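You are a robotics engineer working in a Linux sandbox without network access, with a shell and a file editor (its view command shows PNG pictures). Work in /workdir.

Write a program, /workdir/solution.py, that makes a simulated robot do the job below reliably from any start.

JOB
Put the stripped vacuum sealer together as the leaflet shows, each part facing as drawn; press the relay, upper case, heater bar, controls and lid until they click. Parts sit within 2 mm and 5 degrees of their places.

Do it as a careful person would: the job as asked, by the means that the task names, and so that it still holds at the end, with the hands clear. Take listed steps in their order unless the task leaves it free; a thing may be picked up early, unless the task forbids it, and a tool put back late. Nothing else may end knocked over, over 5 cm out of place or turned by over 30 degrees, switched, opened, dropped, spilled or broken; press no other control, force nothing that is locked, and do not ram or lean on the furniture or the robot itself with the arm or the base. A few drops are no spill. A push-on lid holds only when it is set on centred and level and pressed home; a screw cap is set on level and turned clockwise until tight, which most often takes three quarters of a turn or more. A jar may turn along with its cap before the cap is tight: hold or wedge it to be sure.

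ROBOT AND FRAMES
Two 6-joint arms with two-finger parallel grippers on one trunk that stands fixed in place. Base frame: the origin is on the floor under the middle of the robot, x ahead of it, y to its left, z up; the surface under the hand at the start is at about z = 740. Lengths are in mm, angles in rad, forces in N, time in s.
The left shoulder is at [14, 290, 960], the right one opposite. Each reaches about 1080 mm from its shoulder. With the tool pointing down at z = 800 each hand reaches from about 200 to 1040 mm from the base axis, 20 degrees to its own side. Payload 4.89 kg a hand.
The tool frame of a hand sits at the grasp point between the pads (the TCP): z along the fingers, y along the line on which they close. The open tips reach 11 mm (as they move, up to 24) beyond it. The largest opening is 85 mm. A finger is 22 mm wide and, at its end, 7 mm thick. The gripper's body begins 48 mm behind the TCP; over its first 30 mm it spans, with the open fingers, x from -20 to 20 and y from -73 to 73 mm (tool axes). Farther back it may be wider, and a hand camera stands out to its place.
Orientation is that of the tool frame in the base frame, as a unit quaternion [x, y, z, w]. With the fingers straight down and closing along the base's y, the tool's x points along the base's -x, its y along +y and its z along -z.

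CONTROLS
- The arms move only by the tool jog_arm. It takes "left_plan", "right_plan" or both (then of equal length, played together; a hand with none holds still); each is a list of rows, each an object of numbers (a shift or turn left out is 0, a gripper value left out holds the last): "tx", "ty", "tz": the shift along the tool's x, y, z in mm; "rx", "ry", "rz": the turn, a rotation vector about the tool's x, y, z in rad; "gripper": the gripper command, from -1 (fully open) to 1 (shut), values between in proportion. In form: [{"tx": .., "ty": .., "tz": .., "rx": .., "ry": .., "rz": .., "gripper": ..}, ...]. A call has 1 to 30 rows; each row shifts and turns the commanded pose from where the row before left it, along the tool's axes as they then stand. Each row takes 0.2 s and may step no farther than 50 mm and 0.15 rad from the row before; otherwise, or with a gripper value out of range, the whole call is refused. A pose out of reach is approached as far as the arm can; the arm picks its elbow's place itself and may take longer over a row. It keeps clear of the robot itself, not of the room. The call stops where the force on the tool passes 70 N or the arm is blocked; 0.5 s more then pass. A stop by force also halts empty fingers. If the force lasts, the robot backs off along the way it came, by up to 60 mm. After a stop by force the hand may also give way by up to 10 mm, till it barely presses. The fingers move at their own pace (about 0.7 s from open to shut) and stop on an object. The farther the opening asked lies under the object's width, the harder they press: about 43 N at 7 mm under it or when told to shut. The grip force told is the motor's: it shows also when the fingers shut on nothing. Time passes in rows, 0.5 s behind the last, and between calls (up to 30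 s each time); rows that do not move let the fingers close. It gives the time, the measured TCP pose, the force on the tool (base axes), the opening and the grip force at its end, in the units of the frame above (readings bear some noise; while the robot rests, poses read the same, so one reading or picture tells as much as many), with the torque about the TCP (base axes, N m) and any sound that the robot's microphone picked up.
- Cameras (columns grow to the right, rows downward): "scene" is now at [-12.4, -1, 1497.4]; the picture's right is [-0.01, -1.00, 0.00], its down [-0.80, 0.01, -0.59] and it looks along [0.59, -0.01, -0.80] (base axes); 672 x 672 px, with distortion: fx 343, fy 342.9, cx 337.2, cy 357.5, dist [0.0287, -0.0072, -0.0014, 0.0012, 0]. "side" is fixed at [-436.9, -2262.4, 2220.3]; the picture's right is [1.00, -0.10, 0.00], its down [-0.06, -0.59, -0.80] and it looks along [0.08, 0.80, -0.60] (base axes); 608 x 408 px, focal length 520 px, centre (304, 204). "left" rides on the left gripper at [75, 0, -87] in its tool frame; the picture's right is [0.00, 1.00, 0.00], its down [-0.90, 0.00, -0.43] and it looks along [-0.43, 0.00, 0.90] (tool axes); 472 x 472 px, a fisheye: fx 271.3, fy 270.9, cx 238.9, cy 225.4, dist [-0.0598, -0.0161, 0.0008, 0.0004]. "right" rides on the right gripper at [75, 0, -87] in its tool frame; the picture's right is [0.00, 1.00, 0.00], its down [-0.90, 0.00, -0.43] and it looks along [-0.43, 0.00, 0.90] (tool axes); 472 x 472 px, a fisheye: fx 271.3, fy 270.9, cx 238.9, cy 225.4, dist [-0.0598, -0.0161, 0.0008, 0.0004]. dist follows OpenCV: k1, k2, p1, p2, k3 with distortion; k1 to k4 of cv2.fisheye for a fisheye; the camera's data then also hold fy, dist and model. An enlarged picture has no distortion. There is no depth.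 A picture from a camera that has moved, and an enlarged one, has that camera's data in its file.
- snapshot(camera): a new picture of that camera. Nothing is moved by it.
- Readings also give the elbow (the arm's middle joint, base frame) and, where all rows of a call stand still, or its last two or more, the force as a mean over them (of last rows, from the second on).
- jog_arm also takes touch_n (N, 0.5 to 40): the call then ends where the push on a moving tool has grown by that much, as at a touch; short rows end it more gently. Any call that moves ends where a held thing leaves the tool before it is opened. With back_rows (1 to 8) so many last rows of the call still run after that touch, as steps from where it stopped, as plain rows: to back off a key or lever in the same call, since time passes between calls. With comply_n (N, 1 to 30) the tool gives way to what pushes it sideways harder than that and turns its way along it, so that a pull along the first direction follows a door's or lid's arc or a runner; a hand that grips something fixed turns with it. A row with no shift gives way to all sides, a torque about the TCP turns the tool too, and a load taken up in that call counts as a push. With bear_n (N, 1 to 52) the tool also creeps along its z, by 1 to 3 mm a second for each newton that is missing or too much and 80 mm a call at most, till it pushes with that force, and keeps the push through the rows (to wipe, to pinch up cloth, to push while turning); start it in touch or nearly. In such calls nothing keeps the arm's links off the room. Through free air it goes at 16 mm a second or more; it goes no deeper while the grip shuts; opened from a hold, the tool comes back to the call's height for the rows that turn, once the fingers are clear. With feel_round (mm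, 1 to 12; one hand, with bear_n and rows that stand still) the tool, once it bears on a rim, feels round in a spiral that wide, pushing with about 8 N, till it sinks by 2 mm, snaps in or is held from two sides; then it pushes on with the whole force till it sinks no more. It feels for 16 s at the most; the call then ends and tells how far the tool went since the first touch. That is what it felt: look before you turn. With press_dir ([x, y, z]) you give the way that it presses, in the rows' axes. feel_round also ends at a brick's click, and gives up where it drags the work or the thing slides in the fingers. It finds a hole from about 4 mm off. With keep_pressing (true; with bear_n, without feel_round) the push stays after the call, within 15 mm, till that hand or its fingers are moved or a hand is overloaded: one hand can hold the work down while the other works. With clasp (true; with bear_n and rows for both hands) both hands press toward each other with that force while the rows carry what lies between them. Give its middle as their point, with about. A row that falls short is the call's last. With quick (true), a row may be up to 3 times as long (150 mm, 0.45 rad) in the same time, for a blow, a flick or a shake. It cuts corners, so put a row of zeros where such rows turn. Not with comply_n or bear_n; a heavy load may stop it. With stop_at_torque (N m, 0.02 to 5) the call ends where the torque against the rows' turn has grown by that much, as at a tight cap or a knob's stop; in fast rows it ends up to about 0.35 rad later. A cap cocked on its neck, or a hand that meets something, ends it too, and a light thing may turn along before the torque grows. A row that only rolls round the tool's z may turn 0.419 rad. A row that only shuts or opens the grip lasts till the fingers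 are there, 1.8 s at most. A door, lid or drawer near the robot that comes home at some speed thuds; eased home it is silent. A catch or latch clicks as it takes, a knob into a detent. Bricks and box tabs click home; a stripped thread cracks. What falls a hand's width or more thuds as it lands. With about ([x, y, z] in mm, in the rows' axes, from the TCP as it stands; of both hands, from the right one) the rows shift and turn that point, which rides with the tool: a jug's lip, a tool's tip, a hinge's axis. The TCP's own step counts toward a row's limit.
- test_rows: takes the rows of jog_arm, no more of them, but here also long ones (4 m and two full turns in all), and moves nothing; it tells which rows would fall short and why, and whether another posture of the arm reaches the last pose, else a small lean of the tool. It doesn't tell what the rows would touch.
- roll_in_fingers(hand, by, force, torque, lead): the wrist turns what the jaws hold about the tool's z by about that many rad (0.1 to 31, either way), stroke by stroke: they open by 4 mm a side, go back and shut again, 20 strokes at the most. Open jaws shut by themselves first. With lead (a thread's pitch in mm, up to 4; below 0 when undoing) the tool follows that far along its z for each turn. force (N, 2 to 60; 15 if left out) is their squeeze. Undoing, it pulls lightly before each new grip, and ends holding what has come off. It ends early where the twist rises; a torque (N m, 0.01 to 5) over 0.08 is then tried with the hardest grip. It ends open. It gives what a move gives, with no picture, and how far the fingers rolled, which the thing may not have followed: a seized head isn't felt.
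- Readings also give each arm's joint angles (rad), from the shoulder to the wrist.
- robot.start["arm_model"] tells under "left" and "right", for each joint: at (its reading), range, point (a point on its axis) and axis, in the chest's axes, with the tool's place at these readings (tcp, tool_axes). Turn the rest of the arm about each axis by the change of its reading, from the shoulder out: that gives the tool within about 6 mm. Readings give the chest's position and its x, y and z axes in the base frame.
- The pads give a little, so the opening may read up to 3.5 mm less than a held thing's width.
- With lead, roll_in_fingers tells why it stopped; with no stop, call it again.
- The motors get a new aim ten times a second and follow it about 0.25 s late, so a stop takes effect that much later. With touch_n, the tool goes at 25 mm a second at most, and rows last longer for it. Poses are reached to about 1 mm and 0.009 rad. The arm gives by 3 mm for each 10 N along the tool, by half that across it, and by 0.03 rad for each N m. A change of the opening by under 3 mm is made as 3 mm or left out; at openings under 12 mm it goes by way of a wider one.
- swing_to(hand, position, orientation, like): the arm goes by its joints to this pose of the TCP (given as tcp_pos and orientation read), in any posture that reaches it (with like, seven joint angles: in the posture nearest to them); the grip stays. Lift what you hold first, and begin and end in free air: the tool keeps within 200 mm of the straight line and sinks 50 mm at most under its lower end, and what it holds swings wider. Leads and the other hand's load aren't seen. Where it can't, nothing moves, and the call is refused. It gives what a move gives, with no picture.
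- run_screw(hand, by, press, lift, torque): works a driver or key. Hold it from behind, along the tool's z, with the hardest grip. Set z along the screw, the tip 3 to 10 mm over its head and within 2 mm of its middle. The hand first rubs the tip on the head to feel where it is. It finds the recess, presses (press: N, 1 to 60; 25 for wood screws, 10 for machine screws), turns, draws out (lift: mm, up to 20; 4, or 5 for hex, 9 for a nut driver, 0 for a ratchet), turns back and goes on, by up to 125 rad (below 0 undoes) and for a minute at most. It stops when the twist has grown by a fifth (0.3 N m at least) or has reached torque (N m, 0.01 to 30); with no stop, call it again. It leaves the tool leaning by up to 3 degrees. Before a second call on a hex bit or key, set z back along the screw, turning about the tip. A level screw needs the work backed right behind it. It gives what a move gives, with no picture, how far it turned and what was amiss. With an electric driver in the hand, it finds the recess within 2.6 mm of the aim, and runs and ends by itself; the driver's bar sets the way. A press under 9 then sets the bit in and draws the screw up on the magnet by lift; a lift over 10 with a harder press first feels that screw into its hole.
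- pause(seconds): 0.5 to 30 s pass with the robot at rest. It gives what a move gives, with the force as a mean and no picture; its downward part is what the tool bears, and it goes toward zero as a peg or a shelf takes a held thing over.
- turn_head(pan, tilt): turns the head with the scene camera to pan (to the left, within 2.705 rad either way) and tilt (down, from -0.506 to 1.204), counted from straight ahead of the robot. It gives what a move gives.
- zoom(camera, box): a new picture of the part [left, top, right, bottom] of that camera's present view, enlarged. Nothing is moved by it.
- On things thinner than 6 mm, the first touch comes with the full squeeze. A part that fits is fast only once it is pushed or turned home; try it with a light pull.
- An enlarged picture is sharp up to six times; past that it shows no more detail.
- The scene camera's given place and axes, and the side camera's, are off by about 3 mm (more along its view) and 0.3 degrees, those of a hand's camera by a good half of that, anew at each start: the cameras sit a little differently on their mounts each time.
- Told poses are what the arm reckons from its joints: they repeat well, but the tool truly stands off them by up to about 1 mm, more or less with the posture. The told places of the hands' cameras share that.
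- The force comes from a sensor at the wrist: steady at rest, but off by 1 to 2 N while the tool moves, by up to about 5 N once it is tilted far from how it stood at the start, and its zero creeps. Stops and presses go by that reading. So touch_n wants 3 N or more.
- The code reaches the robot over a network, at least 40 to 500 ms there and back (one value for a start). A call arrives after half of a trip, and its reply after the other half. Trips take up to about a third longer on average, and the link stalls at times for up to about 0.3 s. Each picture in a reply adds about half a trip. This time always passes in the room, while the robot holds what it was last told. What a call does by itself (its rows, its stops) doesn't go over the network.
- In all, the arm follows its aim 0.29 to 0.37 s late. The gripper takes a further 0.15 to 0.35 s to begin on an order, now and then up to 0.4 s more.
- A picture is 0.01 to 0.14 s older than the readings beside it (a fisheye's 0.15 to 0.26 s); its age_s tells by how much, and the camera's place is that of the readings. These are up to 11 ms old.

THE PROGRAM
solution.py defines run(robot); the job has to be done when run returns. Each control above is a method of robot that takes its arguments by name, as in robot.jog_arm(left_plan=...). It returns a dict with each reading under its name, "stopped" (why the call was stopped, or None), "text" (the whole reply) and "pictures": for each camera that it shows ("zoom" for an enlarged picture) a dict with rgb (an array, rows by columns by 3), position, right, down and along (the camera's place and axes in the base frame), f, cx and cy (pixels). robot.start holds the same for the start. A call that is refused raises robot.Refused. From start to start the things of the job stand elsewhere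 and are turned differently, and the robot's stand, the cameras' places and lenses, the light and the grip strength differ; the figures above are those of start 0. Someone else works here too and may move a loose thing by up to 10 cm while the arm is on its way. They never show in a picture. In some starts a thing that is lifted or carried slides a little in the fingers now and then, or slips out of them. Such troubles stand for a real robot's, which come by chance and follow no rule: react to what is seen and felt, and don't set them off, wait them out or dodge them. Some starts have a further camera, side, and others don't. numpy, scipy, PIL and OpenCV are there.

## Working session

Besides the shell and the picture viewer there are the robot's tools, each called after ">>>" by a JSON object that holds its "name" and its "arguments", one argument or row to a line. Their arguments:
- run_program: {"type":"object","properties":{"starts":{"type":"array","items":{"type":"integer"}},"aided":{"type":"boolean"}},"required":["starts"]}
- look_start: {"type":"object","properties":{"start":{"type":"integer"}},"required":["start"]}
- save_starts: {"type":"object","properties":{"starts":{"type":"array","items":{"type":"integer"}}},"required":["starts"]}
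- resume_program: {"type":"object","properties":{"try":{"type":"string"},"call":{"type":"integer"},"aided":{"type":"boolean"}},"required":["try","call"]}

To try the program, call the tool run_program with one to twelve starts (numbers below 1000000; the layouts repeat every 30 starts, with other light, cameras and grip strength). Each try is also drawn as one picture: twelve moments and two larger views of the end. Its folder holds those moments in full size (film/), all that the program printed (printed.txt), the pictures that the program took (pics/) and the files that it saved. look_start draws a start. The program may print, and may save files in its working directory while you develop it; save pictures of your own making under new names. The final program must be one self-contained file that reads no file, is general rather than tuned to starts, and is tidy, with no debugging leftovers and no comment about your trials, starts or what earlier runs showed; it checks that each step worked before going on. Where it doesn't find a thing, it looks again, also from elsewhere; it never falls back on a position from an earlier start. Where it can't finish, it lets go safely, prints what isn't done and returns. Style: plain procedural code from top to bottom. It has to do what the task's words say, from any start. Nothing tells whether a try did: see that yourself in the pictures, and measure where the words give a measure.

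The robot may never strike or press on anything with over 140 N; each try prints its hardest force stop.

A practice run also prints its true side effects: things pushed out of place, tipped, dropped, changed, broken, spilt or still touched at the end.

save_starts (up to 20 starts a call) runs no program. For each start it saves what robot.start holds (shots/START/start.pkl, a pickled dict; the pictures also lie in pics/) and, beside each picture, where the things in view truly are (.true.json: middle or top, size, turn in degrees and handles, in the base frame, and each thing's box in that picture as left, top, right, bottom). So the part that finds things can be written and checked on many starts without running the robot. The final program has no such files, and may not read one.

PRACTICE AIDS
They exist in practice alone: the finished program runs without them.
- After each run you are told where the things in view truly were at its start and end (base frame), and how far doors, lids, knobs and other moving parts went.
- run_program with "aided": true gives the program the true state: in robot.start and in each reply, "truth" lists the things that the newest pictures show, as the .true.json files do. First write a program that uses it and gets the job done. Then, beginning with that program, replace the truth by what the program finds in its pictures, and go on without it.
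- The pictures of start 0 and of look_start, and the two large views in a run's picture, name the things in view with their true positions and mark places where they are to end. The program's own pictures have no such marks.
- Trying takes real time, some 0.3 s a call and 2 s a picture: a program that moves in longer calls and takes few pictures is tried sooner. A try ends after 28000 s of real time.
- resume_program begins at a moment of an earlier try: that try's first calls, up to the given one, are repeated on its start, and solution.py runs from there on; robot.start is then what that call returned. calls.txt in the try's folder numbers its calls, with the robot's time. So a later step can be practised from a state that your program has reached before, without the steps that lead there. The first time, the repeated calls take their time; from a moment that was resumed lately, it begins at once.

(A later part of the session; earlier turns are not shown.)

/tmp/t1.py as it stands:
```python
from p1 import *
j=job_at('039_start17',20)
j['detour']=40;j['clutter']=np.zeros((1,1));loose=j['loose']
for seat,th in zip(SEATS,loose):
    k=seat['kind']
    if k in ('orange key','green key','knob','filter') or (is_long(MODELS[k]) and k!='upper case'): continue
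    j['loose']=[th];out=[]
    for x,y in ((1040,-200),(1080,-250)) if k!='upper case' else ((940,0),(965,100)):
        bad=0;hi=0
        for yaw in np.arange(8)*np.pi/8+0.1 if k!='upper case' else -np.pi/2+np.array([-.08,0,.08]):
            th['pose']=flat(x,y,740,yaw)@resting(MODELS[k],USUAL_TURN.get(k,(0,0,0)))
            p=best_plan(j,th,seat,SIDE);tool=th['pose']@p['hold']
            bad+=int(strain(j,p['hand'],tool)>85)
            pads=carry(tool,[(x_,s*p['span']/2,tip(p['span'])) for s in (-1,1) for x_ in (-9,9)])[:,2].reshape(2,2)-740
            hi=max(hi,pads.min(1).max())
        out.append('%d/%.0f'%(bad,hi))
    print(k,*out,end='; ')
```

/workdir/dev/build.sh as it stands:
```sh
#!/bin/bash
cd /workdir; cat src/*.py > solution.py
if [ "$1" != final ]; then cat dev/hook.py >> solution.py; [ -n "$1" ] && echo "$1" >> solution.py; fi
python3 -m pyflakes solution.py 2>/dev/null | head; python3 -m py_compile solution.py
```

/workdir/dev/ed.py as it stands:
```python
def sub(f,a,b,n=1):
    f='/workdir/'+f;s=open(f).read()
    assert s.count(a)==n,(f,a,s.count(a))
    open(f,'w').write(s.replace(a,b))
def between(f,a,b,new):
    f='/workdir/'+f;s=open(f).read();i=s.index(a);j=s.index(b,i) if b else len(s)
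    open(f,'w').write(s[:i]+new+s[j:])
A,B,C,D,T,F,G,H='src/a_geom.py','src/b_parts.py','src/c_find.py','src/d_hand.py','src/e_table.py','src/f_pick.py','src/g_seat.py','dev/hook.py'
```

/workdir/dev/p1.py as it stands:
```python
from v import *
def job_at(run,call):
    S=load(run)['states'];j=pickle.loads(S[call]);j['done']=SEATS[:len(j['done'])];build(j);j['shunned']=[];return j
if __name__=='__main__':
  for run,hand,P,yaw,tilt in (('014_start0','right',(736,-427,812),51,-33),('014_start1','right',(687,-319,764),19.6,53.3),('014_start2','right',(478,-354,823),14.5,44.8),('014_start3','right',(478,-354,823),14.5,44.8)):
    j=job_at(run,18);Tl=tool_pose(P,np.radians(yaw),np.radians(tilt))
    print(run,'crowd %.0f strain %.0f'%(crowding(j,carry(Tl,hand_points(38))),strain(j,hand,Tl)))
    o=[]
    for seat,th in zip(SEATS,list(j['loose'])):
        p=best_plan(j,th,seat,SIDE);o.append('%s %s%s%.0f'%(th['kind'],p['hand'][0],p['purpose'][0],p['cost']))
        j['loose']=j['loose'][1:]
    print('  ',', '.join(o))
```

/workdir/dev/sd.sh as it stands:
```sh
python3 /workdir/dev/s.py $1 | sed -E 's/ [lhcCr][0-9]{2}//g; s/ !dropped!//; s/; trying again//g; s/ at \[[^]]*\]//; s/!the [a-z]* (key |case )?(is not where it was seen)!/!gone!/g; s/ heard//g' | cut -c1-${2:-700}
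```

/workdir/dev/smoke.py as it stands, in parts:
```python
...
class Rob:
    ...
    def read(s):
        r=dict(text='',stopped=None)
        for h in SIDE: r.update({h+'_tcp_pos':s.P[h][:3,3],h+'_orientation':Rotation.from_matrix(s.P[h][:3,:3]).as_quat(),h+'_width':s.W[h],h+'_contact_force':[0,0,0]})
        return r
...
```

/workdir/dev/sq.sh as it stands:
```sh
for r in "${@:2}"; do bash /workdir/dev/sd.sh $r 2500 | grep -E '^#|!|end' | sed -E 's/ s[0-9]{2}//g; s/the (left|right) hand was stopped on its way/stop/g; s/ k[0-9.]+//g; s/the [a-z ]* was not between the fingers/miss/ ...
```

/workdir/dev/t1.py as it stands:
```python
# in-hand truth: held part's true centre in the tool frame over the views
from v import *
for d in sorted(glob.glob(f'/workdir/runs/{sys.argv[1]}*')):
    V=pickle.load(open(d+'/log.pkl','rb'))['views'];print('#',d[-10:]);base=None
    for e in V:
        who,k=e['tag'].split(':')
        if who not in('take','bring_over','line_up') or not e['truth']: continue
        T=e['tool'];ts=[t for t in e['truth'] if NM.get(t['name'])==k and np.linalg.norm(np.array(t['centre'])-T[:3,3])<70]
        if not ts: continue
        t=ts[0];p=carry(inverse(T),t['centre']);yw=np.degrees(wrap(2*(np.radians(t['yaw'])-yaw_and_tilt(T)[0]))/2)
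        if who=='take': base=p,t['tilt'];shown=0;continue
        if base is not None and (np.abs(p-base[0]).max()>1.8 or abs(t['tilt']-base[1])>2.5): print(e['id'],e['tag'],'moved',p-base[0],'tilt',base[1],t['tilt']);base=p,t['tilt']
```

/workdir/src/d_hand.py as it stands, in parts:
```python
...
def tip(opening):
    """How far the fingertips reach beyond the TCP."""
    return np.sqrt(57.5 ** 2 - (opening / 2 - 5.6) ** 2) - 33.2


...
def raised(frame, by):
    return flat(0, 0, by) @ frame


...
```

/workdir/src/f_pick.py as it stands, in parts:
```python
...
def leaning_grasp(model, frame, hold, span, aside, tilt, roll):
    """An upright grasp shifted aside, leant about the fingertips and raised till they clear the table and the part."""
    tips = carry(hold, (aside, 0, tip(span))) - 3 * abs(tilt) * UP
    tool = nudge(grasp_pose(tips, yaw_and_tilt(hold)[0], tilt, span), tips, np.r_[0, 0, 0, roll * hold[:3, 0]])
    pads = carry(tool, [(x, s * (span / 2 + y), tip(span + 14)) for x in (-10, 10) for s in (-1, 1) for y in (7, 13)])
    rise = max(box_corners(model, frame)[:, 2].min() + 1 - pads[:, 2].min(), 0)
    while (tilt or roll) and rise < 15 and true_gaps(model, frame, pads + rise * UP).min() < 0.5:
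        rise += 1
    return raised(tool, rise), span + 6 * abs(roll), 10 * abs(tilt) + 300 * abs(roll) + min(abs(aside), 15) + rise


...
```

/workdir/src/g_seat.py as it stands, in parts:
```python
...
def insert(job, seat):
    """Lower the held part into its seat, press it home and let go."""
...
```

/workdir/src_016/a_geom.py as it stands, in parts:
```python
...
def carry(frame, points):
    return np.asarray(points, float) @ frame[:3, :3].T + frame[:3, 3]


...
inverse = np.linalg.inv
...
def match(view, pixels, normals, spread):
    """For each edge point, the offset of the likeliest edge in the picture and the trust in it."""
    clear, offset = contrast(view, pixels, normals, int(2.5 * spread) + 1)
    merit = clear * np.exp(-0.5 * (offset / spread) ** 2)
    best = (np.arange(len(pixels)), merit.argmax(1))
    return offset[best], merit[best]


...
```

```bash
cd /workdir/dev && cat > /tmp/e1.py <<'E'
from ed import *
sub(F,'''    return raised(tool, rise), span + 6 * abs(roll), 10 * abs(tilt) + 300 * abs(roll) + min(abs(aside), 15) + rise
''','''    tool = raised(tool, rise)
    x, y, z = carry(inverse(tool) @ frame, model['points']).T
    bite = tip(span) - z[(np.abs(x) < 9) & (y * np.sign(tool[2, 1]) > span / 2 - 8)].min(initial=tip(span))
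    drawback = 10 * abs(tilt) + min(abs(aside), 15) + rise + abs(roll) * (300 + 200 * max(5 - bite, 0))
    return tool, span + 6 * abs(roll), drawback
''')
sub(F,'''    """An upright grasp shifted aside, leant about the fingertips and raised till they clear the table and the part."""''','''    """An upright grasp shifted aside, leant about the fingertips and raised till they clear the table and the part.
    A roll lifts one pad, which must still bite."""''')
E
python3 -c "import sys;sys.path.insert(0,'.');exec(open('/tmp/e1.py').read())"; time python3 -c "import sys;sys.path.insert(0,'.');exec(open('/tmp/t1.py').read())"; grep -A16 '^== pump' ../runs/038_start18/log.txt | cut -c1-200 | grep -v 'best v'
```

```text
valve 0/7 0/10; pump 0/18 3/22; transformer 0/12 0/17; pipe 0/9 2/10; relay 0/1 0/8; board 2/8 3/9; upper case 0/35 1/35; catch 0/2 0/8; catch 0/2 0/8; blue key 0/1 0/8; display 0/1 0/11; == pump (call 51, 173 s real)
  plan 6.3 right 27.6 41.6 seat
   #53 t95 r n19  -> [ 673.7 -268.8  846.3] y-17.2 t0.0 F[-0.2, -0.2, 0.6] w70.8/0 
     sightings v13 ['0.55', '0.42', '0.42', '0.28']
  located pump [597.9 -239.1 740.0 | 0.0 0.0 132.8] [ 597.93 -239.08  757.5 ]
  plan 6.4 right 27.6 41.6 seat
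   #57 t99 r n9  -> [ 582.8 -222.4  821.5] y-47.2 t-0.2 F[-0.1, -0.2, 0.4] w41.7/0 
   #58 t102 r n13 {'touch_n': 8} -> [ 582.7 -222.1  780. ] y-47.2 t-0.2 F[-0.1, -0.4, 0.4] w41.7/0 
   #59 t104 r n1  -> [ 583.6 -222.3  779.8] y-47.2 t-0.2 F[-0.2, -0.1, 0.2] w17.7/0 
   #60 t105 r n1  -> [ 583.6 -222.3  779.8] y-47.2 t-0.2 F[0.1, -0.4, 0.3] w41.7/0 
 HITCH the fingers missed the pump
   #61 t106 r n3  -> [ 582.5 -222.1  889.8] y-47.2 t-0.3 F[0.2, -0.1, 0.1] w41.7/0 
  plan 8.5 left 27.6 41.6 seat
   #63 t110 r n15  -> [ 420.5 -660.8 1031. ] y0.0 t-0.2 F[0.2, -0.3, 0.4] w70.8/0 
real	0m18.620s
user	0m18.495s
sys	0m0.088s
```

```bash
cd /workdir && bash dev/build.sh && python3 -m py_compile solution.py && echo ok
```

```text
ok
```

>>> {"name": "run_program", "arguments": {
  "starts": [20,21,22,23,24]
}}

```text
start 20: the program ran to its end; ended at 1025 s after 572 calls; force stops 0; side effects: none; picture: runs/040_start20/film.png
truly, at the start (base frame, mm): lower case middle [560.0, 101.0, 754.0], turned 97.0 degrees; transformer middle [407.0, -97.0, 759.0], turned 36.0 degrees; small pump middle [835.0, -285.0, 757.0], turned 119.0 degrees; air valve middle [879.0, -194.0, 757.0], turned 9.0 degrees; air filter middle [648.0, -169.0, 750.0], turned -117.0 degrees; air pipe middle [591.0, -188.0, 748.0], turned 107.0 degrees; control board middle [786.0, -140.0, 748.0], turned -90.0 degrees; drip tray middle [704.0, 451.0, 747.0], turned -9.0 degrees; oblong gasket middle [668.0, 392.0, 746.0], turned 3.0 degrees; relay middle [596.0, -253.0, 747.0], turned -165.0 degrees; upper case middle [728.0, 97.0, 766.0], turned -88.0 degrees; heater bar middle [639.0, 598.0, 746.0], turned 69.0 degrees; lid catch middle [727.0, -92.0, 746.0], turned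 -76.0 degrees; lid catch middle [513.0, -109.0, 746.0], turned 47.0 degrees; green key top middle [448.0, -262.0, 747.0], turned -132.0 degrees; orange key top middle [694.0, -207.0, 747.0], turned 141.0 degrees
truly, at the end (base frame, mm): lower case middle [561.0, 99.0, 754.0], turned 97.0 degrees; transformer middle [532.0, 2.0, 765.0], turned 97.0 degrees; small pump middle [521.0, 95.0, 763.0], turned 97.0 degrees; air valve middle [510.0, 184.0, 763.0], turned -83.0 degrees; air filter middle [574.0, 201.0, 756.0], turned -110.0 degrees; air pipe middle [514.0, 155.0, 781.0], turned 98.0 degrees; control board middle [592.0, 51.0, 759.0], turned -83.0 degrees; drip tray middle [582.0, 103.0, 781.0], turned -83.0 degrees; oblong gasket middle [582.0, 102.0, 784.0], turned -83.0 degrees; relay middle [580.0, 150.0, 756.0], turned 97.0 degrees; upper case middle [561.0, 99.0, 786.0], turned 97.0 degrees; heater bar middle [615.0, 106.0, 780.0], turned 97.0 degrees; lid catch middle [606.0, -25.0, 783.0], turned -83.0 degrees; lid catch middle [575.0, 231.0, 783.0], turned 97.0 degrees; green key top middle [515.0, 126.0, 804.0], turned -84.0 degrees; orange key top middle [511.0, 161.0, 804.0], turned 97.0 degrees
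The sealer is put together.

start 21: the program ran to its end; ended at 1247 s after 575 calls; force stops 0; side effects: none; picture: runs/040_start21/film.png
truly, at the start (base frame, mm): lower case middle [406.0, 24.0, 754.0], turned -111.0 degrees; transformer middle [341.0, -209.0, 759.0], turned 29.0 degrees; small pump middle [624.0, -191.0, 757.0], turned 1.0 degrees; air valve middle [792.0, -266.0, 757.0], turned 84.0 degrees; air filter middle [453.0, -181.0, 750.0], turned -104.0 degrees; air pipe middle [361.0, -320.0, 748.0], turned -165.0 degrees; control board middle [713.0, -234.0, 748.0], turned 105.0 degrees; drip tray middle [587.0, 428.0, 747.0], turned 4.0 degrees; oblong gasket middle [691.0, 373.0, 746.0], turned -178.0 degrees; relay middle [411.0, -208.0, 747.0], turned 138.0 degrees; upper case middle [652.0, 72.0, 766.0], turned -96.0 degrees; heater bar middle [642.0, 568.0, 746.0], turned -145.0 degrees; lid catch middle [767.0, -321.0, 746.0], turned -96.0 degrees; lid catch middle [446.0, -347.0, 746.0], turned 4.0 degrees; green key top middle [724.0, -116.0, 747.0], turned -84.0 degrees; orange key top middle [573.0, -126.0, 747.0], turned -33.0 degrees
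truly, at the end (base frame, mm): lower case middle [404.0, 24.0, 754.0], turned -111.0 degrees; transformer middle [476.0, 96.0, 765.0], turned 69.0 degrees; small pump middle [442.0, 9.0, 763.0], turned -111.0 degrees; air valve middle [409.0, -75.0, 763.0], turned 69.0 degrees; air filter middle [345.0, -60.0, 756.0], turned -104.0 degrees; air pipe middle [420.0, -47.0, 781.0], turned -111.0 degrees; control board middle [400.0, 82.0, 759.0], turned 69.0 degrees; drip tray middle [385.0, 31.0, 781.0], turned 69.0 degrees; oblong gasket middle [385.0, 31.0, 784.0], turned -111.0 degrees; relay middle [364.0, -12.0, 756.0], turned 69.0 degrees; upper case middle [404.0, 24.0, 786.0], turned -111.0 degrees; heater bar middle [353.0, 44.0, 780.0], turned -111.0 degrees; lid catch middle [423.0, 155.0, 783.0], turned 69.0 degrees; lid catch middle [330.0, -85.0, 783.0], turned 69.0 degrees; green key top middle [432.0, -21.0, 804.0], turned -111.0 degrees; orange key top middle [419.0, -54.0, 804.0], turned 68.0 degrees
the left hand cannot get there; trying again
the left hand did not reach its aim; trying again
the catch needed more room; trying again
The sealer is put together.

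start 22: the program ran to its end; ended at 1385 s after 681 calls; force stops 0; side effects: none; picture: runs/040_start22/film.png
truly, at the start (base frame, mm): lower case middle [724.0, 40.0, 754.0], turned -95.0 degrees; transformer middle [609.0, -157.0, 759.0], turned 100.0 degrees; small pump middle [850.0, -187.0, 757.0], turned -97.0 degrees; air valve middle [1010.0, -264.0, 757.0], turned -135.0 degrees; air filter middle [549.0, -332.0, 750.0], turned -45.0 degrees; air pipe middle [881.0, -333.0, 748.0], turned -77.0 degrees; control board middle [719.0, -197.0, 748.0], turned -4.0 degrees; drip tray middle [826.0, 389.0, 747.0], turned -4.0 degrees; oblong gasket middle [781.0, 322.0, 746.0], turned 6.0 degrees; relay middle [746.0, -279.0, 747.0], turned -104.0 degrees; upper case middle [900.0, 29.0, 766.0], turned -89.0 degrees; heater bar middle [766.0, 537.0, 746.0], turned 53.0 degrees; lid catch middle [602.0, -102.0, 746.0], turned 172.0 degrees; lid catch middle [942.0, -328.0, 746.0], turned 107.0 degrees; green key top middle [711.0, -140.0, 747.0], turned 42.0 degrees; orange key top middle [553.0, -277.0, 747.0], turned 64.0 degrees
truly, at the end (base frame, mm): lower case middle [726.0, 40.0, 754.0], turned -95.0 degrees; transformer middle [774.0, 129.0, 765.0], turned 85.0 degrees; small pump middle [766.0, 37.0, 763.0], turned -95.0 degrees; air valve middle [758.0, -53.0, 763.0], turned 85.0 degrees; air filter middle [692.0, -57.0, 756.0], turned -47.0 degrees; air pipe middle [760.0, -23.0, 781.0], turned -94.0 degrees; control board middle [705.0, 95.0, 759.0], turned 85.0 degrees; drip tray middle [705.0, 42.0, 781.0], turned -95.0 degrees; oblong gasket middle [705.0, 42.0, 784.0], turned 85.0 degrees; relay middle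 [696.0, -5.0, 756.0], turned -95.0 degrees; upper case middle [726.0, 40.0, 786.0], turned -95.0 degrees; heater bar middle [671.0, 45.0, 780.0], turned 85.0 degrees; lid catch middle [707.0, 171.0, 783.0], turned -94.0 degrees; lid catch middle [684.0, -86.0, 783.0], turned 85.0 degrees; green key top middle [765.0, 4.0, 804.0], turned 84.0 degrees; orange key top middle [762.0, -30.0, 804.0], turned 84.0 degrees
the tray is not home; trying again
The sealer is put together.

start 23: the program ran to its end; ended at 918 s after 536 calls; force stops 0; side effects: none; picture: runs/040_start23/film.png
truly, at the start (base frame, mm): lower case middle [428.0, 33.0, 754.0], turned -74.0 degrees; transformer middle [493.0, -194.0, 759.0], turned 12.0 degrees; small pump middle [669.0, -360.0, 757.0], turned -166.0 degrees; air valve middle [646.0, -260.0, 757.0], turned -156.0 degrees; air filter middle [407.0, -175.0, 750.0], turned -85.0 degrees; air pipe middle [622.0, -141.0, 748.0], turned 158.0 degrees; control board middle [726.0, -170.0, 748.0], turned -63.0 degrees; drip tray middle [547.0, 391.0, 747.0], turned 7.0 degrees; oblong gasket middle [608.0, 335.0, 746.0], turned 0.0 degrees; relay middle [564.0, -201.0, 747.0], turned 152.0 degrees; upper case middle [699.0, 47.0, 766.0], turned -92.0 degrees; heater bar middle [599.0, 536.0, 746.0], turned -98.0 degrees; lid catch middle [876.0, -243.0, 746.0], turned 144.0 degrees; lid catch middle [511.0, -253.0, 746.0], turned 138.0 degrees; green key top middle [765.0, -282.0, 747.0], turned 177.0 degrees; orange key top middle [441.0, -385.0, 747.0], turned -13.0 degrees
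truly, at the end (base frame, mm): lower case middle [429.0, 34.0, 754.0], turned -74.0 degrees; transformer middle [442.0, 134.0, 765.0], turned 106.0 degrees; small pump middle [467.0, 45.0, 763.0], turned -74.0 degrees; air valve middle [493.0, -41.0, 763.0], turned -74.0 degrees; air filter middle [434.0, -69.0, 756.0], turned -89.0 degrees; air pipe middle [485.0, -12.0, 781.0], turned 107.0 degrees; control board middle [391.0, 76.0, 759.0], turned 106.0 degrees; drip tray middle [409.0, 28.0, 781.0], turned -74.0 degrees; oblong gasket middle [409.0, 28.0, 784.0], turned -74.0 degrees; relay middle [419.0, -19.0, 756.0], turned 106.0 degrees; upper case middle [429.0, 34.0, 786.0], turned -74.0 degrees; heater bar middle [376.0, 18.0, 780.0], turned -74.0 degrees; lid catch middle [437.0, -99.0, 783.0], turned -74.0 degrees; lid catch middle [364.0, 149.0, 783.0], turned -73.0 degrees; green key top middle [479.0, 15.0, 804.0], turned 106.0 degrees; orange key top middle [488.0, -19.0, 804.0], turned -74.0 degrees
The sealer is put together.

start 24: the program ran to its end; ended at 1255 s after 619 calls; force stops 0; side effects: none; picture: runs/040_start24/film.png
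truly, at the start (base frame, mm): lower case middle [486.0, 120.0, 754.0], turned 178.0 degrees; transformer middle [396.0, -109.0, 759.0], turned -40.0 degrees; small pump middle [694.0, -313.0, 757.0], turned -79.0 degrees; air valve middle [743.0, -291.0, 757.0], turned 101.0 degrees; air filter middle [786.0, -226.0, 750.0], turned 30.0 degrees; air pipe middle [854.0, -205.0, 748.0], turned 15.0 degrees; control board middle [742.0, -136.0, 748.0], turned 142.0 degrees; drip tray middle [643.0, 439.0, 747.0], turned 0.0 degrees; oblong gasket middle [643.0, 386.0, 746.0], turned 1.0 degrees; relay middle [584.0, -141.0, 747.0], turned 10.0 degrees; upper case middle [743.0, 85.0, 766.0], turned -90.0 degrees; heater bar middle [680.0, 558.0, 746.0], turned -46.0 degrees; lid catch middle [405.0, -335.0, 746.0], turned -90.0 degrees; lid catch middle [558.0, -52.0, 746.0], turned 177.0 degrees; green key top middle [371.0, -216.0, 747.0], turned 31.0 degrees; orange key top middle [712.0, -219.0, 747.0], turned -144.0 degrees
truly, at the end (base frame, mm): lower case middle [486.0, 120.0, 754.0], turned 179.0 degrees; transformer middle [578.0, 77.0, 765.0], turned -2.0 degrees; small pump middle [485.0, 80.0, 763.0], turned 178.0 degrees; air valve middle [395.0, 82.0, 763.0], turned 178.0 degrees; air filter middle [387.0, 148.0, 756.0], turned 30.0 degrees; air pipe middle [426.0, 82.0, 781.0], turned -1.0 degrees; control board middle [538.0, 143.0, 759.0], turned 179.0 degrees; drip tray middle [486.0, 141.0, 781.0], turned -2.0 degrees; oblong gasket middle [486.0, 140.0, 784.0], turned -1.0 degrees; relay middle [439.0, 146.0, 756.0], turned -2.0 degrees; upper case middle [486.0, 120.0, 786.0], turned 179.0 degrees; heater bar middle [487.0, 175.0, 780.0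], turned -1.0 degrees; lid catch middle [358.0, 153.0, 783.0], turned 179.0 degrees; lid catch middle [616.0, 147.0, 783.0], turned -2.0 degrees; green key top middle [453.0, 79.0, 804.0], turned -1.0 degrees; orange key top middle [418.0, 79.0, 804.0], turned 179.0 degrees
the tray is not home; trying again
The sealer is put together.
```

```bash
cd /workdir && bash dev/sq.sh 260 040; cat > dev/tuck.sh <<'E'
k=$1; shift
for d in "$@"; do awk -v k=$k -v d=${d#runs/} '/^== /{p=($2==k); if(p)printf "\n%s:",substr(d,1,11)} p&&/to go/{gsub(/[\[\]]/," ");printf " %s(%s,%s)",$3,$5,$6} p&&/proud/{printf " P%s",$2} p&&/touch_n.: 15/{match($0,/ y-?[0-9.]+ t-?[0-9.]+ F[^w]*/);printf " %s{%s}%s",$3,substr($0,RSTART+1,RLENGTH-2),($0~/TOUCH/?"T":"")}' $d/log.txt; done | sed 's/, /,/g' | cut -c1-230
E
bash dev/tuck.sh tray runs/03[5-9]_* runs/040_*; bash dev/tuck.sh gasket runs/039_* runs/040_*
```

```text
# 040_start20
end 837 s real, 572 calls, 148 views
# 040_start21
catch@369: Plt10 Plt10 !the left hand cannot get there! Plt23 Plt23 !the left hand did not reach its aim! Prf46 Prf46 !PUSH! Prf50 Prf50 T turn T >12.4 >1.3 SNAP >-1.3
lid@542: T >10.3 >2.0 SNAP >0.4
end 891 s real, 575 calls, 141 views
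# 040_start22
tray@263: T >2.1 >2.1 >2.1 [3.6] [-0.2] !the tray is not home! Plf70 T T >3.9 >3.9 >3.9 >1.3 >-0.1 [-0.4] [-0.3]
lid@630: Plf44 Plf44 T T >11.8 >2.1 SNAP >0.7
end 1005 s real, 681 calls, 165 views
# 040_start23
end 793 s real, 536 calls, 135 views
# 040_start24
tray@236: T >1.9 >2.0 >2.4 [4.5] [0.5] !the tray is not home! Plf48 T T >1.9 >0.2 [0.4] [0.3]
lid@567: Plf40 Plf40 T T >11.4 >1.9 SNAP >-9.3
end 931 s real, 619 calls, 150 views

035_start10: l{y77.1 t-1.1 F[-0.5,6.4,1.3]} 1.1(0.34,0.19) 0.1(0.28,0.1) P-0.6 P-0.7
035_start11: l{y-99.4 t0.2 F[-0.9,-4.1,0.3]} 2.0(-1.16,-0.18) 1.2(-1.19,0.01) 1.1(-1.34,0.15) P-0.2 P0.1
035_start12: l{y89.0 t0.1 F[-0.4,6.2,0.7]} 1.3(0.32,-0.15) 0.2(0.47,-0.3) P0.1 P-0.2
035_start14: l{y-36.3 t0.0 F[-0.5,1.0,4.2]} 3.3(1.82,-0.61) 3.5(1.63,-0.41) 2.3(2.02,0.25) P0.7 P4.3 l{y-36.5 t-0.3 F[3.2,0.2,-0.1]} 1.7(1.7,0.38) 0.2(1.55,0.2) P0.5 P0.3
035_start15: l{y27.5 t-0.6 F[1.8,1.6,5.5]} 2.5(-0.67,0.32) 2.5(-0.69,0.2) 2.5(-0.68,0.2) P0.5 P0.5
036_start13: l{y9.3 t-0.1 F[2.6,-0.2,1.1]} 1.1(0.51,-0.42) 0.2(0.75,-0.4) P-0.3 P-0.5
037_start12: l{y89.4 t-0.3 F[0.1,3.5,0.0]} 0.8(0.98,0.08) 0.2(1.11,0.12) P0.2 P-0.1
038_start16: l{y24.6 t-0.4 F[2.6,-0.9,1.5]} 1.3(0.85,-0.3) 0.3(1.06,-0.5) P0.1 P0.1
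038_start18: l{y-86.9 t-0.6 F[-0.7,-3.3,-0.3]} 1.2(-0.97,0.21) 0.1(-0.67,0.29) P-0.0 P-0.0
038_start19: l{y67.6 t0.1 F[-0.8,4.8,2.0]} 0.7(1.24,-0.22) 0.0(1.28,-0.28) P-0.1 P-0.4
039_start17: l{y25.7 t-0.8 F[4.4,1.6,0.1]} 1.1(-1.,-0.36) -0.0(-0.99,-0.75) P-0.5 P-0.6
039_start18: l{y-86.9 t-0.7 F[-0.4,-3.1,-0.6]} 1.0(-1.17,0.18) 0.4(-1.,0.32) P-0.0 P-0.0
040_start20: l{y-83.3 t-0.4 F[-0.1,-3.3,-0.5]} 1.9(1.11,-0.34) -0.2(1.32,-0.27) P-0.3 P-0.1
040_start21: l{y68.4 t-0.6 F[2.1,3.8,-0.9]} 1.0(1.05,0.34) -0.1(1.11,-0.05) P-0.1 P-0.2
040_start22: l{y-95.4 t0.6 F[-0.9,0.4,4.6]} 2.1(-2.59,-0.2) 2.1(-2.38,-0.29) 2.1(-2.29,-0.09) P3.6 P-0.2 l{y-95.9 t-0.3 F[0.0,1.6,8.1]} 3.9(-2.35,0.08) 3.9(-2.03,-0.1) 3.9(-1.95,0.22) l{y-95.5 t-0.1 F[0.1,-3.8,0.7]} 1.3(-1.09,-0.6
040_start23: l{y-73.9 t-0.2 F[-2.1,-4.2,0.9]} 1.2(-1.34,0.28) -0.1(-1.28,0.47) P-0.3 P-0.1
040_start24: l{y-1.5 t-1.0 F[-2.0,0.9,4.5]} 1.9(1.29,0.7) 2.0(1.05,0.7) 2.4(0.88,0.49) P4.5 P0.5 l{y-1.7 t-0.1 F[2.7,0.4,-0.8]} 1.9(1.5,0.03) 0.2(1.32,0.33) P0.4 P0.3

039_start17: l{y25.7 t-0.8 F[3.3,1.3,0.4]} 1.3(-0.37,-0.39) 0.3(-0.19,-0.54) P-1.0 P-0.9
039_start18: l{y-86.8 t-0.6 F[-0.1,-2.8,2.4]} -0.0(-0.78,-0.11) -0.0(-0.76,-0.21) P-0.7 P-0.5
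040_start20: l{y-83.4 t-0.4 F[-0.5,-2.5,1.2]} 0.8(0.9,-0.49) 0.1(0.81,-0.72) P-0.8 P-0.9
040_start21: l{y68.4 t-0.4 F[0.7,1.9,0.0]} 0.4(0.78,0.39) -0.1(0.65,0.44) P-0.7 P-0.6
040_start22: l{y84.0 t-0.7 F[0.4,3.8,1.8]} 1.3(0.85,0.23) -0.4(1.05,0.63) P-0.9 P-0.9
040_start23: l{y-73.7 t-0.1 F[-1.0,-1.4,1.5]} 0.4(-0.7,0.18) -0.1(-0.72,0.34) P-0.7 P-0.7
040_start24: l{y-1.6 t0.2 F[0.0,0.5,0.3]} 0.4(0.75,0.56) -0.4(0.67,0.61) P-0.1 P-0.4
```

```bash
cd /workdir; ls; wc -l dev/src/*.py 2>/dev/null || wc -l src/*.py; cat dev/build.sh; ls runs | tail -8
```

```text
__pycache__
dev
pics
runs
shots
solution.py
src
src_016
start0
  331 src/a_geom.py
  108 src/b_parts.py
  248 src/c_find.py
  236 src/d_hand.py
  299 src/e_table.py
  424 src/f_pick.py
  315 src/g_seat.py
 1961 total
#!/bin/bash
cd /workdir; cat src/*.py > solution.py
if [ "$1" != final ]; then cat dev/hook.py >> solution.py; [ -n "$1" ] && echo "$1" >> solution.py; fi
python3 -m pyflakes solution.py 2>/dev/null | head; python3 -m py_compile solution.py
038_start19
039_start17
039_start18
040_start20
040_start21
040_start22
040_start23
040_start24
```

```bash
cd /workdir; cat src/g_seat.py
```

```text
# ---------------------------------------------------------------- fitting parts
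# A seat: the part, where its foot is at home in the lower case's frame, how far it goes in, and whether it clicks.

SEATS = [dict(kind=kind, place=place, depth=depth, clicks=clicks) for kind, place, depth, clicks in [
    ('valve', (90, 40, 6), 6, False), ('pump', (0, 40, 6), 6, False), ('transformer', (-94, 40, 6), 6, False),
    ('pipe', (60, 40, 33), 8, False),
    ('filter', (100, -25, 6), 6, False), ('relay', (48, -25, 6), 6, True), ('board', (-52, -25, 11), 8, False),
    ('upper case', (0, 0, 20), 8, True),
    ('tray', (0, -21, 34), 8, False), ('heater', (0, -55, 34), 8, True),
    ('gasket', (0, -21, 38), 10, False),
    ('knob', (-97, 42, 62), 10, True), ('catch', (-129, -30, 34), 8, True), ('catch', (129, -30, 34), 8, True),
    ('blue key', (102, 42, 57), 5, True), ('orange key', (67, 42, 57), 5, True), ('green key', (32, 42, 57), 5, True),
    ('display', (-30, 42, 56.5), 5.5, True),
    ('lid', (0, -30.4, 35.6), 6.4, True),
]]
BLUNT = {'tray': 3, 'gasket': 1.2}  # how far short of the recess's end their own end is dipped in
COVERS = ('upper case', 'lid')
TOPS = {'pump': [(30, 0, 35)], 'upper case': [(0, -2, DECK)], 'tray': [(-82, 0, 14), (82, 0, 14)],
        'gasket': [(-90, 0, 12), (90, 0, 12)]}
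PRESS = 34
LOOKOUTS = np.array([(x, y, 0) for x in (200, -80) for y in (-300, 250)])  # from the middle of the case


def build(job):
    """The shape of the sealer as far as it is put together."""
    pieces = SHAPES['lower case']
    for seat in sorted(job['done'], key=SEATS.index):
        if seat['kind'] == 'upper case':
            pieces = [block(0, 0, 280, 132, 0, 20, 'dark')]
        pieces = pieces + [moved(piece, seat['place']) for piece in SHAPES[seat['kind']]]
    job['built'] = dict(shape(pieces), symmetry=1)


def sight_case(job):
    """Look at the case from near by, which also shows how far off the head's camera is. Gives the hand and its view."""
    case = job['case']
    seen = middle_of(job, case)
    hand = overlook(job, seen, heading(case['pose'][:3, 1]))
    view = locate(job, hand, case, 28)
    off = (seen - middle_of(job, case))[:2]
    if not job['case_sighted'] and np.linalg.norm(job['slant'] + off) < 28:
        job['slant'] = job['slant'] + off
        for thing in placed_things(job, case):
            thing['pose'] = pose((*-off, 0)) @ thing['pose']
    job['case_sighted'] = True
    return hand, view


def new_thing(kind):
    return dict(kind=kind, pose=None, first=[], last=None, strayed=False, fell=False)


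def all_in_place(job):
    """See whether the parts that lie loose in their seats are still there; those that are not count as lost."""
    hand, view = sight_case(job)
    others, gone = [fingers(job, hand), (job['built'], job['case']['pose'])], []
    usual = refit_case(job, [view], others[:1], 1)
    for seat in job['done']:
        model, home = MODELS[seat['kind']], homes(job, seat)[-1]
        if (not seat['clicks'] and len(edges_in(view, model, home, others)[0]) > 20
                and fit([view], model, home, (0.5, 0.5, 0.5, 0.005, 0.005, 0.005), (0.6, 0.4), others)[1] < 0.5 * usual):
            gone.append(seat)
            job['loose'].append(dict(new_thing(seat['kind']), last=home[:3, 3], fell=True))
    job.update(done=[seat for seat in job['done'] if seat not in gone], disturbed=False)
    build(job)
    return not gone


def refit_case(job, views, others, reach):
    """Draw the case's pose onto the views; gives the share of its edges that they bear out."""
    frame, merit = refine(views, job['built'], job['case']['pose'], (reach, reach, 0, 0, 0, reach ** 2 / 600), others)
    job['case']['pose'] = flat(*frame[:2, 3], TABLE, heading(frame[:3, 0]))
    return merit


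def refit_load(job, views):
    """See whether the held part has slid in the fingers; the freer a slide is, the better it has to fit."""
    load = job['load']
    tool, pitch = here(job, load['hand']), 5 / load['model']['size'].max()
    fits = [refine(views, load['model'], gripped(job), (x, 0.3, z, 0.002, turn, 0.003), [fingers(job, load['hand'])],
                   tool[:3, :3]) for x, z, turn in ((0.3, 0.3, 0.002), (0.3, 8, pitch), (6, 8, pitch))]
    best = np.argmax(np.array([merit for _, merit in fits]) - (0, 0.12, 0.22))
    if best:
        load['held'] = inverse(tool) @ fits[best][0]


def seated_tool(job, seat):
    """The tool pose that puts the held part at home, turned the way that suits the arm."""
    load, now = job['load'], aimed(job, job['load']['hand'])
    return min((home @ inverse(load['held']) for home in homes(job, seat)), key=lambda tool: unease(
        job, load['hand'], tool) + 1.5 * np.linalg.norm(spin_of(tool @ inverse(now))))


def still_to_go(job, seat):
    """How far the held part is above its seat."""
    return gripped(job)[2, 3] - TABLE - seat['place'][2]


def line_up(job, seat):
    """Look at the part and its seat together, and bring the one straight over the other."""
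    load = job['load']
    hand, model = load['hand'], load['model']
    views = study(job, hand, model, raised(gripped(job), -seat['depth'] / 2), 14)
    refit_load(job, views)
    if seat['kind'] != 'upper case':
        refit_case(job, views, [fingers(job, hand), (model, gripped(job))], 1.8)
    tool, foot = raised(seated_tool(job, seat), still_to_go(job, seat)), load['held'][:3, 3]
    for _ in range(3):
        trim(job, hand, tool, foot)
        if np.abs(carry(tool - here(job, hand), foot)[:2]).max() < 0.6:
            break


def bring_over(job, seat):
    """Carry the held part over the case, make sure that the case is there, and lower the part to just above its seat."""
    load = job['load']
    hand, model = load['hand'], load['model']
    aside = -110 * job['case']['pose'][:3, 1] * (seat['kind'] == 'upper case')
    tool = seated_tool(job, seat)
    travel(job, hand, flight(job, hand, pose(aside) @ tool, [tool]), settle=True)
    view = look(job, hand, carry(job['case']['pose'], [seat['place']]), 110)
    if refit_case(job, [view], [fingers(job, hand), (model, gripped(job))], 4) < 0.35:
        lose(job, job['case'], 'is not where it was seen')
    tool = seated_tool(job, seat)
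    if aside.any():
        travel(job, hand, [raised(tool, still_to_go(job, seat))])
    travel(job, hand, [raised(tool, seat['depth'] + 5)], pace=3, settle=True, touch_n=6)


def sink(job, seat, force):
    shift(job, job['load']['hand'], -UP * (still_to_go(job, seat) + 6 + force / 2), pace=1, touch_n=force)
    return still_to_go(job, seat)


def tuck_in(job, seat):
    """For a long part without lead-in: dip one end into the recess, feel for its sides, slide to its end and lower the rest."""
    load = job['load']
    tool, foot, dip = seated_tool(job, seat), load['held'][:3, 3], 0.05
    rise = dip * load['model']['size'][0] / 2
    short = -BLUNT[seat['kind']]
    steps = [(short, 0, 7 + rise, dip), *((short, aside, 1 + rise, dip) for aside in (0, 1.6, -1.6, 0)),
             (2.6, 0, 1 + rise, dip), (2.6, 0, rise / 2, dip / 2), (2.2, 0, 0.5, 0)]
    frames = [tool @ nudge(np.eye(4), foot, np.array([x, y, -up, 0, -pitch, 0])) for x, y, up, pitch in steps]
    move(job, load['hand'], frames, pace=0.6, touch_n=15)


def insert(job, seat):
    """Lower the held part into its seat, press it home and let go."""
    hand, clicks = job['load']['hand'], job['clicks']
    bring_over(job, seat)
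    for attempt in range(4):
        line_up(job, seat)
        if seat['kind'] in BLUNT:
            tuck_in(job, seat)
        left = sink(job, seat, 10)
        if left > seat['depth'] - 2 and attempt:
            jog(job, hand, [{}] * 3, bear_n=12, feel_round=3)
            left = still_to_go(job, seat)
        if left < seat['depth'] - 1 and job['clicks'] == clicks and (seat['clicks'] or left > 0.8):
            left = sink(job, seat, PRESS if seat['clicks'] else 20)
        if left < (seat['depth'] - 2 if attempt else 2.9) or job['clicks'] > clicks:
            release(job, 3.5 if seat['kind'] == 'lid' else 8)
            shift(job, hand, 25 * UP)
            return
        travel(job, hand, [raised(aimed(job, hand), seat['depth'] + 5 - left)], pace=4, settle=True)
    raise Hitch(f'the {seat["kind"]} did not go into its seat')


def press(job, hand, seat, top):
    """Push on a point of a part in its seat with the shut fingertips; gives how far it stands proud."""
    point = carry(job['case']['pose'], np.add(seat['place'], top))
    tool = grasp_pose(point, yaw_and_tilt(aimed(job, hand))[0], 0, 0)
    grip(job, hand, 0)
    travel(job, hand, [raised(tool, 20), raised(tool, 11)], settle=True)
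    move(job, hand, [raised(tool, -20 if seat['clicks'] else -8)], pace=1, touch_n=40 if seat['clicks'] else 8)
    proud = here(job, hand)[2, 3] - tool[2, 3]
    move(job, hand, [raised(tool, 20)])
    return proud


def prove(job, hand, thing, seat, clicks):
    """Make sure that a part is home: by its click, or by feeling its height if it makes none."""
    if job['clicks'] > clicks:
        return
    model = MODELS[seat['kind']]
    heights = [press(job, hand, seat, top) for top in TOPS.get(seat['kind'], [(0, 0, model['size'][2])])]
    level = max(np.abs(heights)) < 2
    if job['clicks'] > clicks or (level and not seat['clicks']):
        return
    thing['fell'] = True
    if min(heights) < -4:
        lose(job, thing, 'is not in its seat')
    home = min(homes(job, seat), key=lambda frame: np.linalg.norm(spin_of(frame @ inverse(thing['pose']))))
    thing['pose'] = raised(home, max(np.mean(heights), 0))
    thing.update(strayed=True, known=True)
    raise Hitch(f'the {thing["kind"]} is not home')


def search_again(job, thing):
    """Search for a lost part: by turns with the head's camera, and with a hand's where the head's may not see it."""
    corners = box_corners(job['built'], job['case']['pose'])
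    spots = [thing['last'], (corners[:, 0].max(), corners[:, 1].mean()), corners.mean(0), *(corners.mean(0) + LOOKOUTS)]
    while thing['pose'] is None and job['case']['pose'] is not None and job['searches'] < 2 * len(spots):
        number, by_hand = divmod(job['searches'], 2)
        job['searches'] += 1
        if not by_hand:
            survey(job, 'aside' if number % 2 else 'high', thing)
        elif spots[number] is not None:
            spot = np.r_[spots[number][:2], TABLE]
            hand = overlook(job, spot + 50 * UP, QUARTER)
            thing['pose'] = pose(spot) @ resting(MODELS[thing['kind']])
            believe(job, thing, glance(job, hand, thing, 150, True)[-1])
            map_clutter(job)


def recover(job, thing, seat):
    """After a hitch: get clear, find again what is lost, and put down what is held."""
    for hand in SIDE:
        if not job['parked'].get(hand):
            shift(job, hand, UP * max(TABLE + 150 - here(job, hand)[2, 3], 0))
    if job['load'] and width(job, job['load']['hand']) < job['load']['width'] - 1.5:
        thing.update(last=gripped(job)[:3, 3], fell=True)
        job.update(load=None, shunned=[], refuted=[])
    for place in ('high', 'aside', 'high'):
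        if job['case']['pose'] is None:
            survey(job, place)
    if job['case']['pose'] is None:
        return
    if job['load']:
        put_down(job, seat)
    elif thing['pose'] is None:
        thing['strayed'] = True
        search_again(job, thing)


def fit_part(job, seat):
    """Fetch, stand up and fit one part, starting afresh after each hitch; tells whether the job can go on."""
    thing = max((thing for thing in job['loose'] if thing['kind'] == seat['kind']),
                key=lambda thing: thing['pose'] is not None)
    job.update(shunned=[], refuted=[], searches=0, grips=0, detour=40)
    hitched = False
    for _ in range(24):
        try:
            if hitched or thing['pose'] is None or job['case']['pose'] is None:
                hitched = False
                recover(job, thing, seat)
            if thing['pose'] is None or job['case']['pose'] is None:
                return False
            if not job['case_sighted']:
                sight_case(job)
            if seat['kind'] in COVERS and job['disturbed'] and not perched(job, thing) and not all_in_place(job):
                return True
            plan = take(job, thing, seat)
            if plan['purpose'] != 'seat':
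                put_down(job, seat, plan['purpose'] == 'turn')
                job['detour'] += 30 * (plan['purpose'] == 'fetch')
                continue
            clicks = job['clicks']
            insert(job, seat)
            prove(job, plan['hand'], thing, seat, clicks)
            job['loose'] = [other for other in job['loose'] if other is not thing]
            job['done'].append(seat)
            build(job)
            return True
        except (Hitch, job['robot'].Refused) as hitch:
            print(f'{hitch}; trying again')
            job['disturbed'] = hitched = True
    return False


def begin(job):
    """Get the arms out of the way, check the cameras and find the parts."""
    build(job)
    job['robot'].turn_head(pan=0, tilt=0.9)
    for hand in SIDE:
        park(job, hand, 'high')
        calibrate(job, hand)
    job['lens']['scene'] = job['robot'].snapshot(camera='scene')['pictures']['scene']
    survey(job)


def finish(job):
    """Put down what is still held and take the hands clear."""
    for _ in range(4):
        try:
            if job['load']:
                put_down(job, to_do(job)[0])
            for hand in SIDE:
                park(job, hand, 'aside')
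            return
        except (Hitch, job['robot'].Refused) as hitch:
            print(f'{hitch}; trying again')


def to_do(job):
    return [seat for seat in SEATS if seat not in job['done']]


def run(robot):
    job = dict(robot=robot, read=dict(robot.start), mount={}, cast={}, lens={}, parked={}, clicks=0, load=None,
               slant=np.zeros(2), clutter=np.zeros((1, 1)), done=[], refuted=[], shunned=[], disturbed=False,
               case=new_thing('lower case'), case_sighted=False, loose=[new_thing(seat['kind']) for seat in SEATS])
    job['aim'] = {hand: here(job, hand)[:3, :3] for hand in SIDE}
    try:
        begin(job)
        for _ in range(len(SEATS) + 6):
            if not to_do(job) or not fit_part(job, to_do(job)[0]):
                break
    except (Hitch, robot.Refused) as hitch:
        print(hitch)
    finish(job)
    missing = ', '.join(seat['kind'] for seat in to_do(job))
    print(f'Not fitted: {missing}' if missing else 'The sealer is put together.')
```

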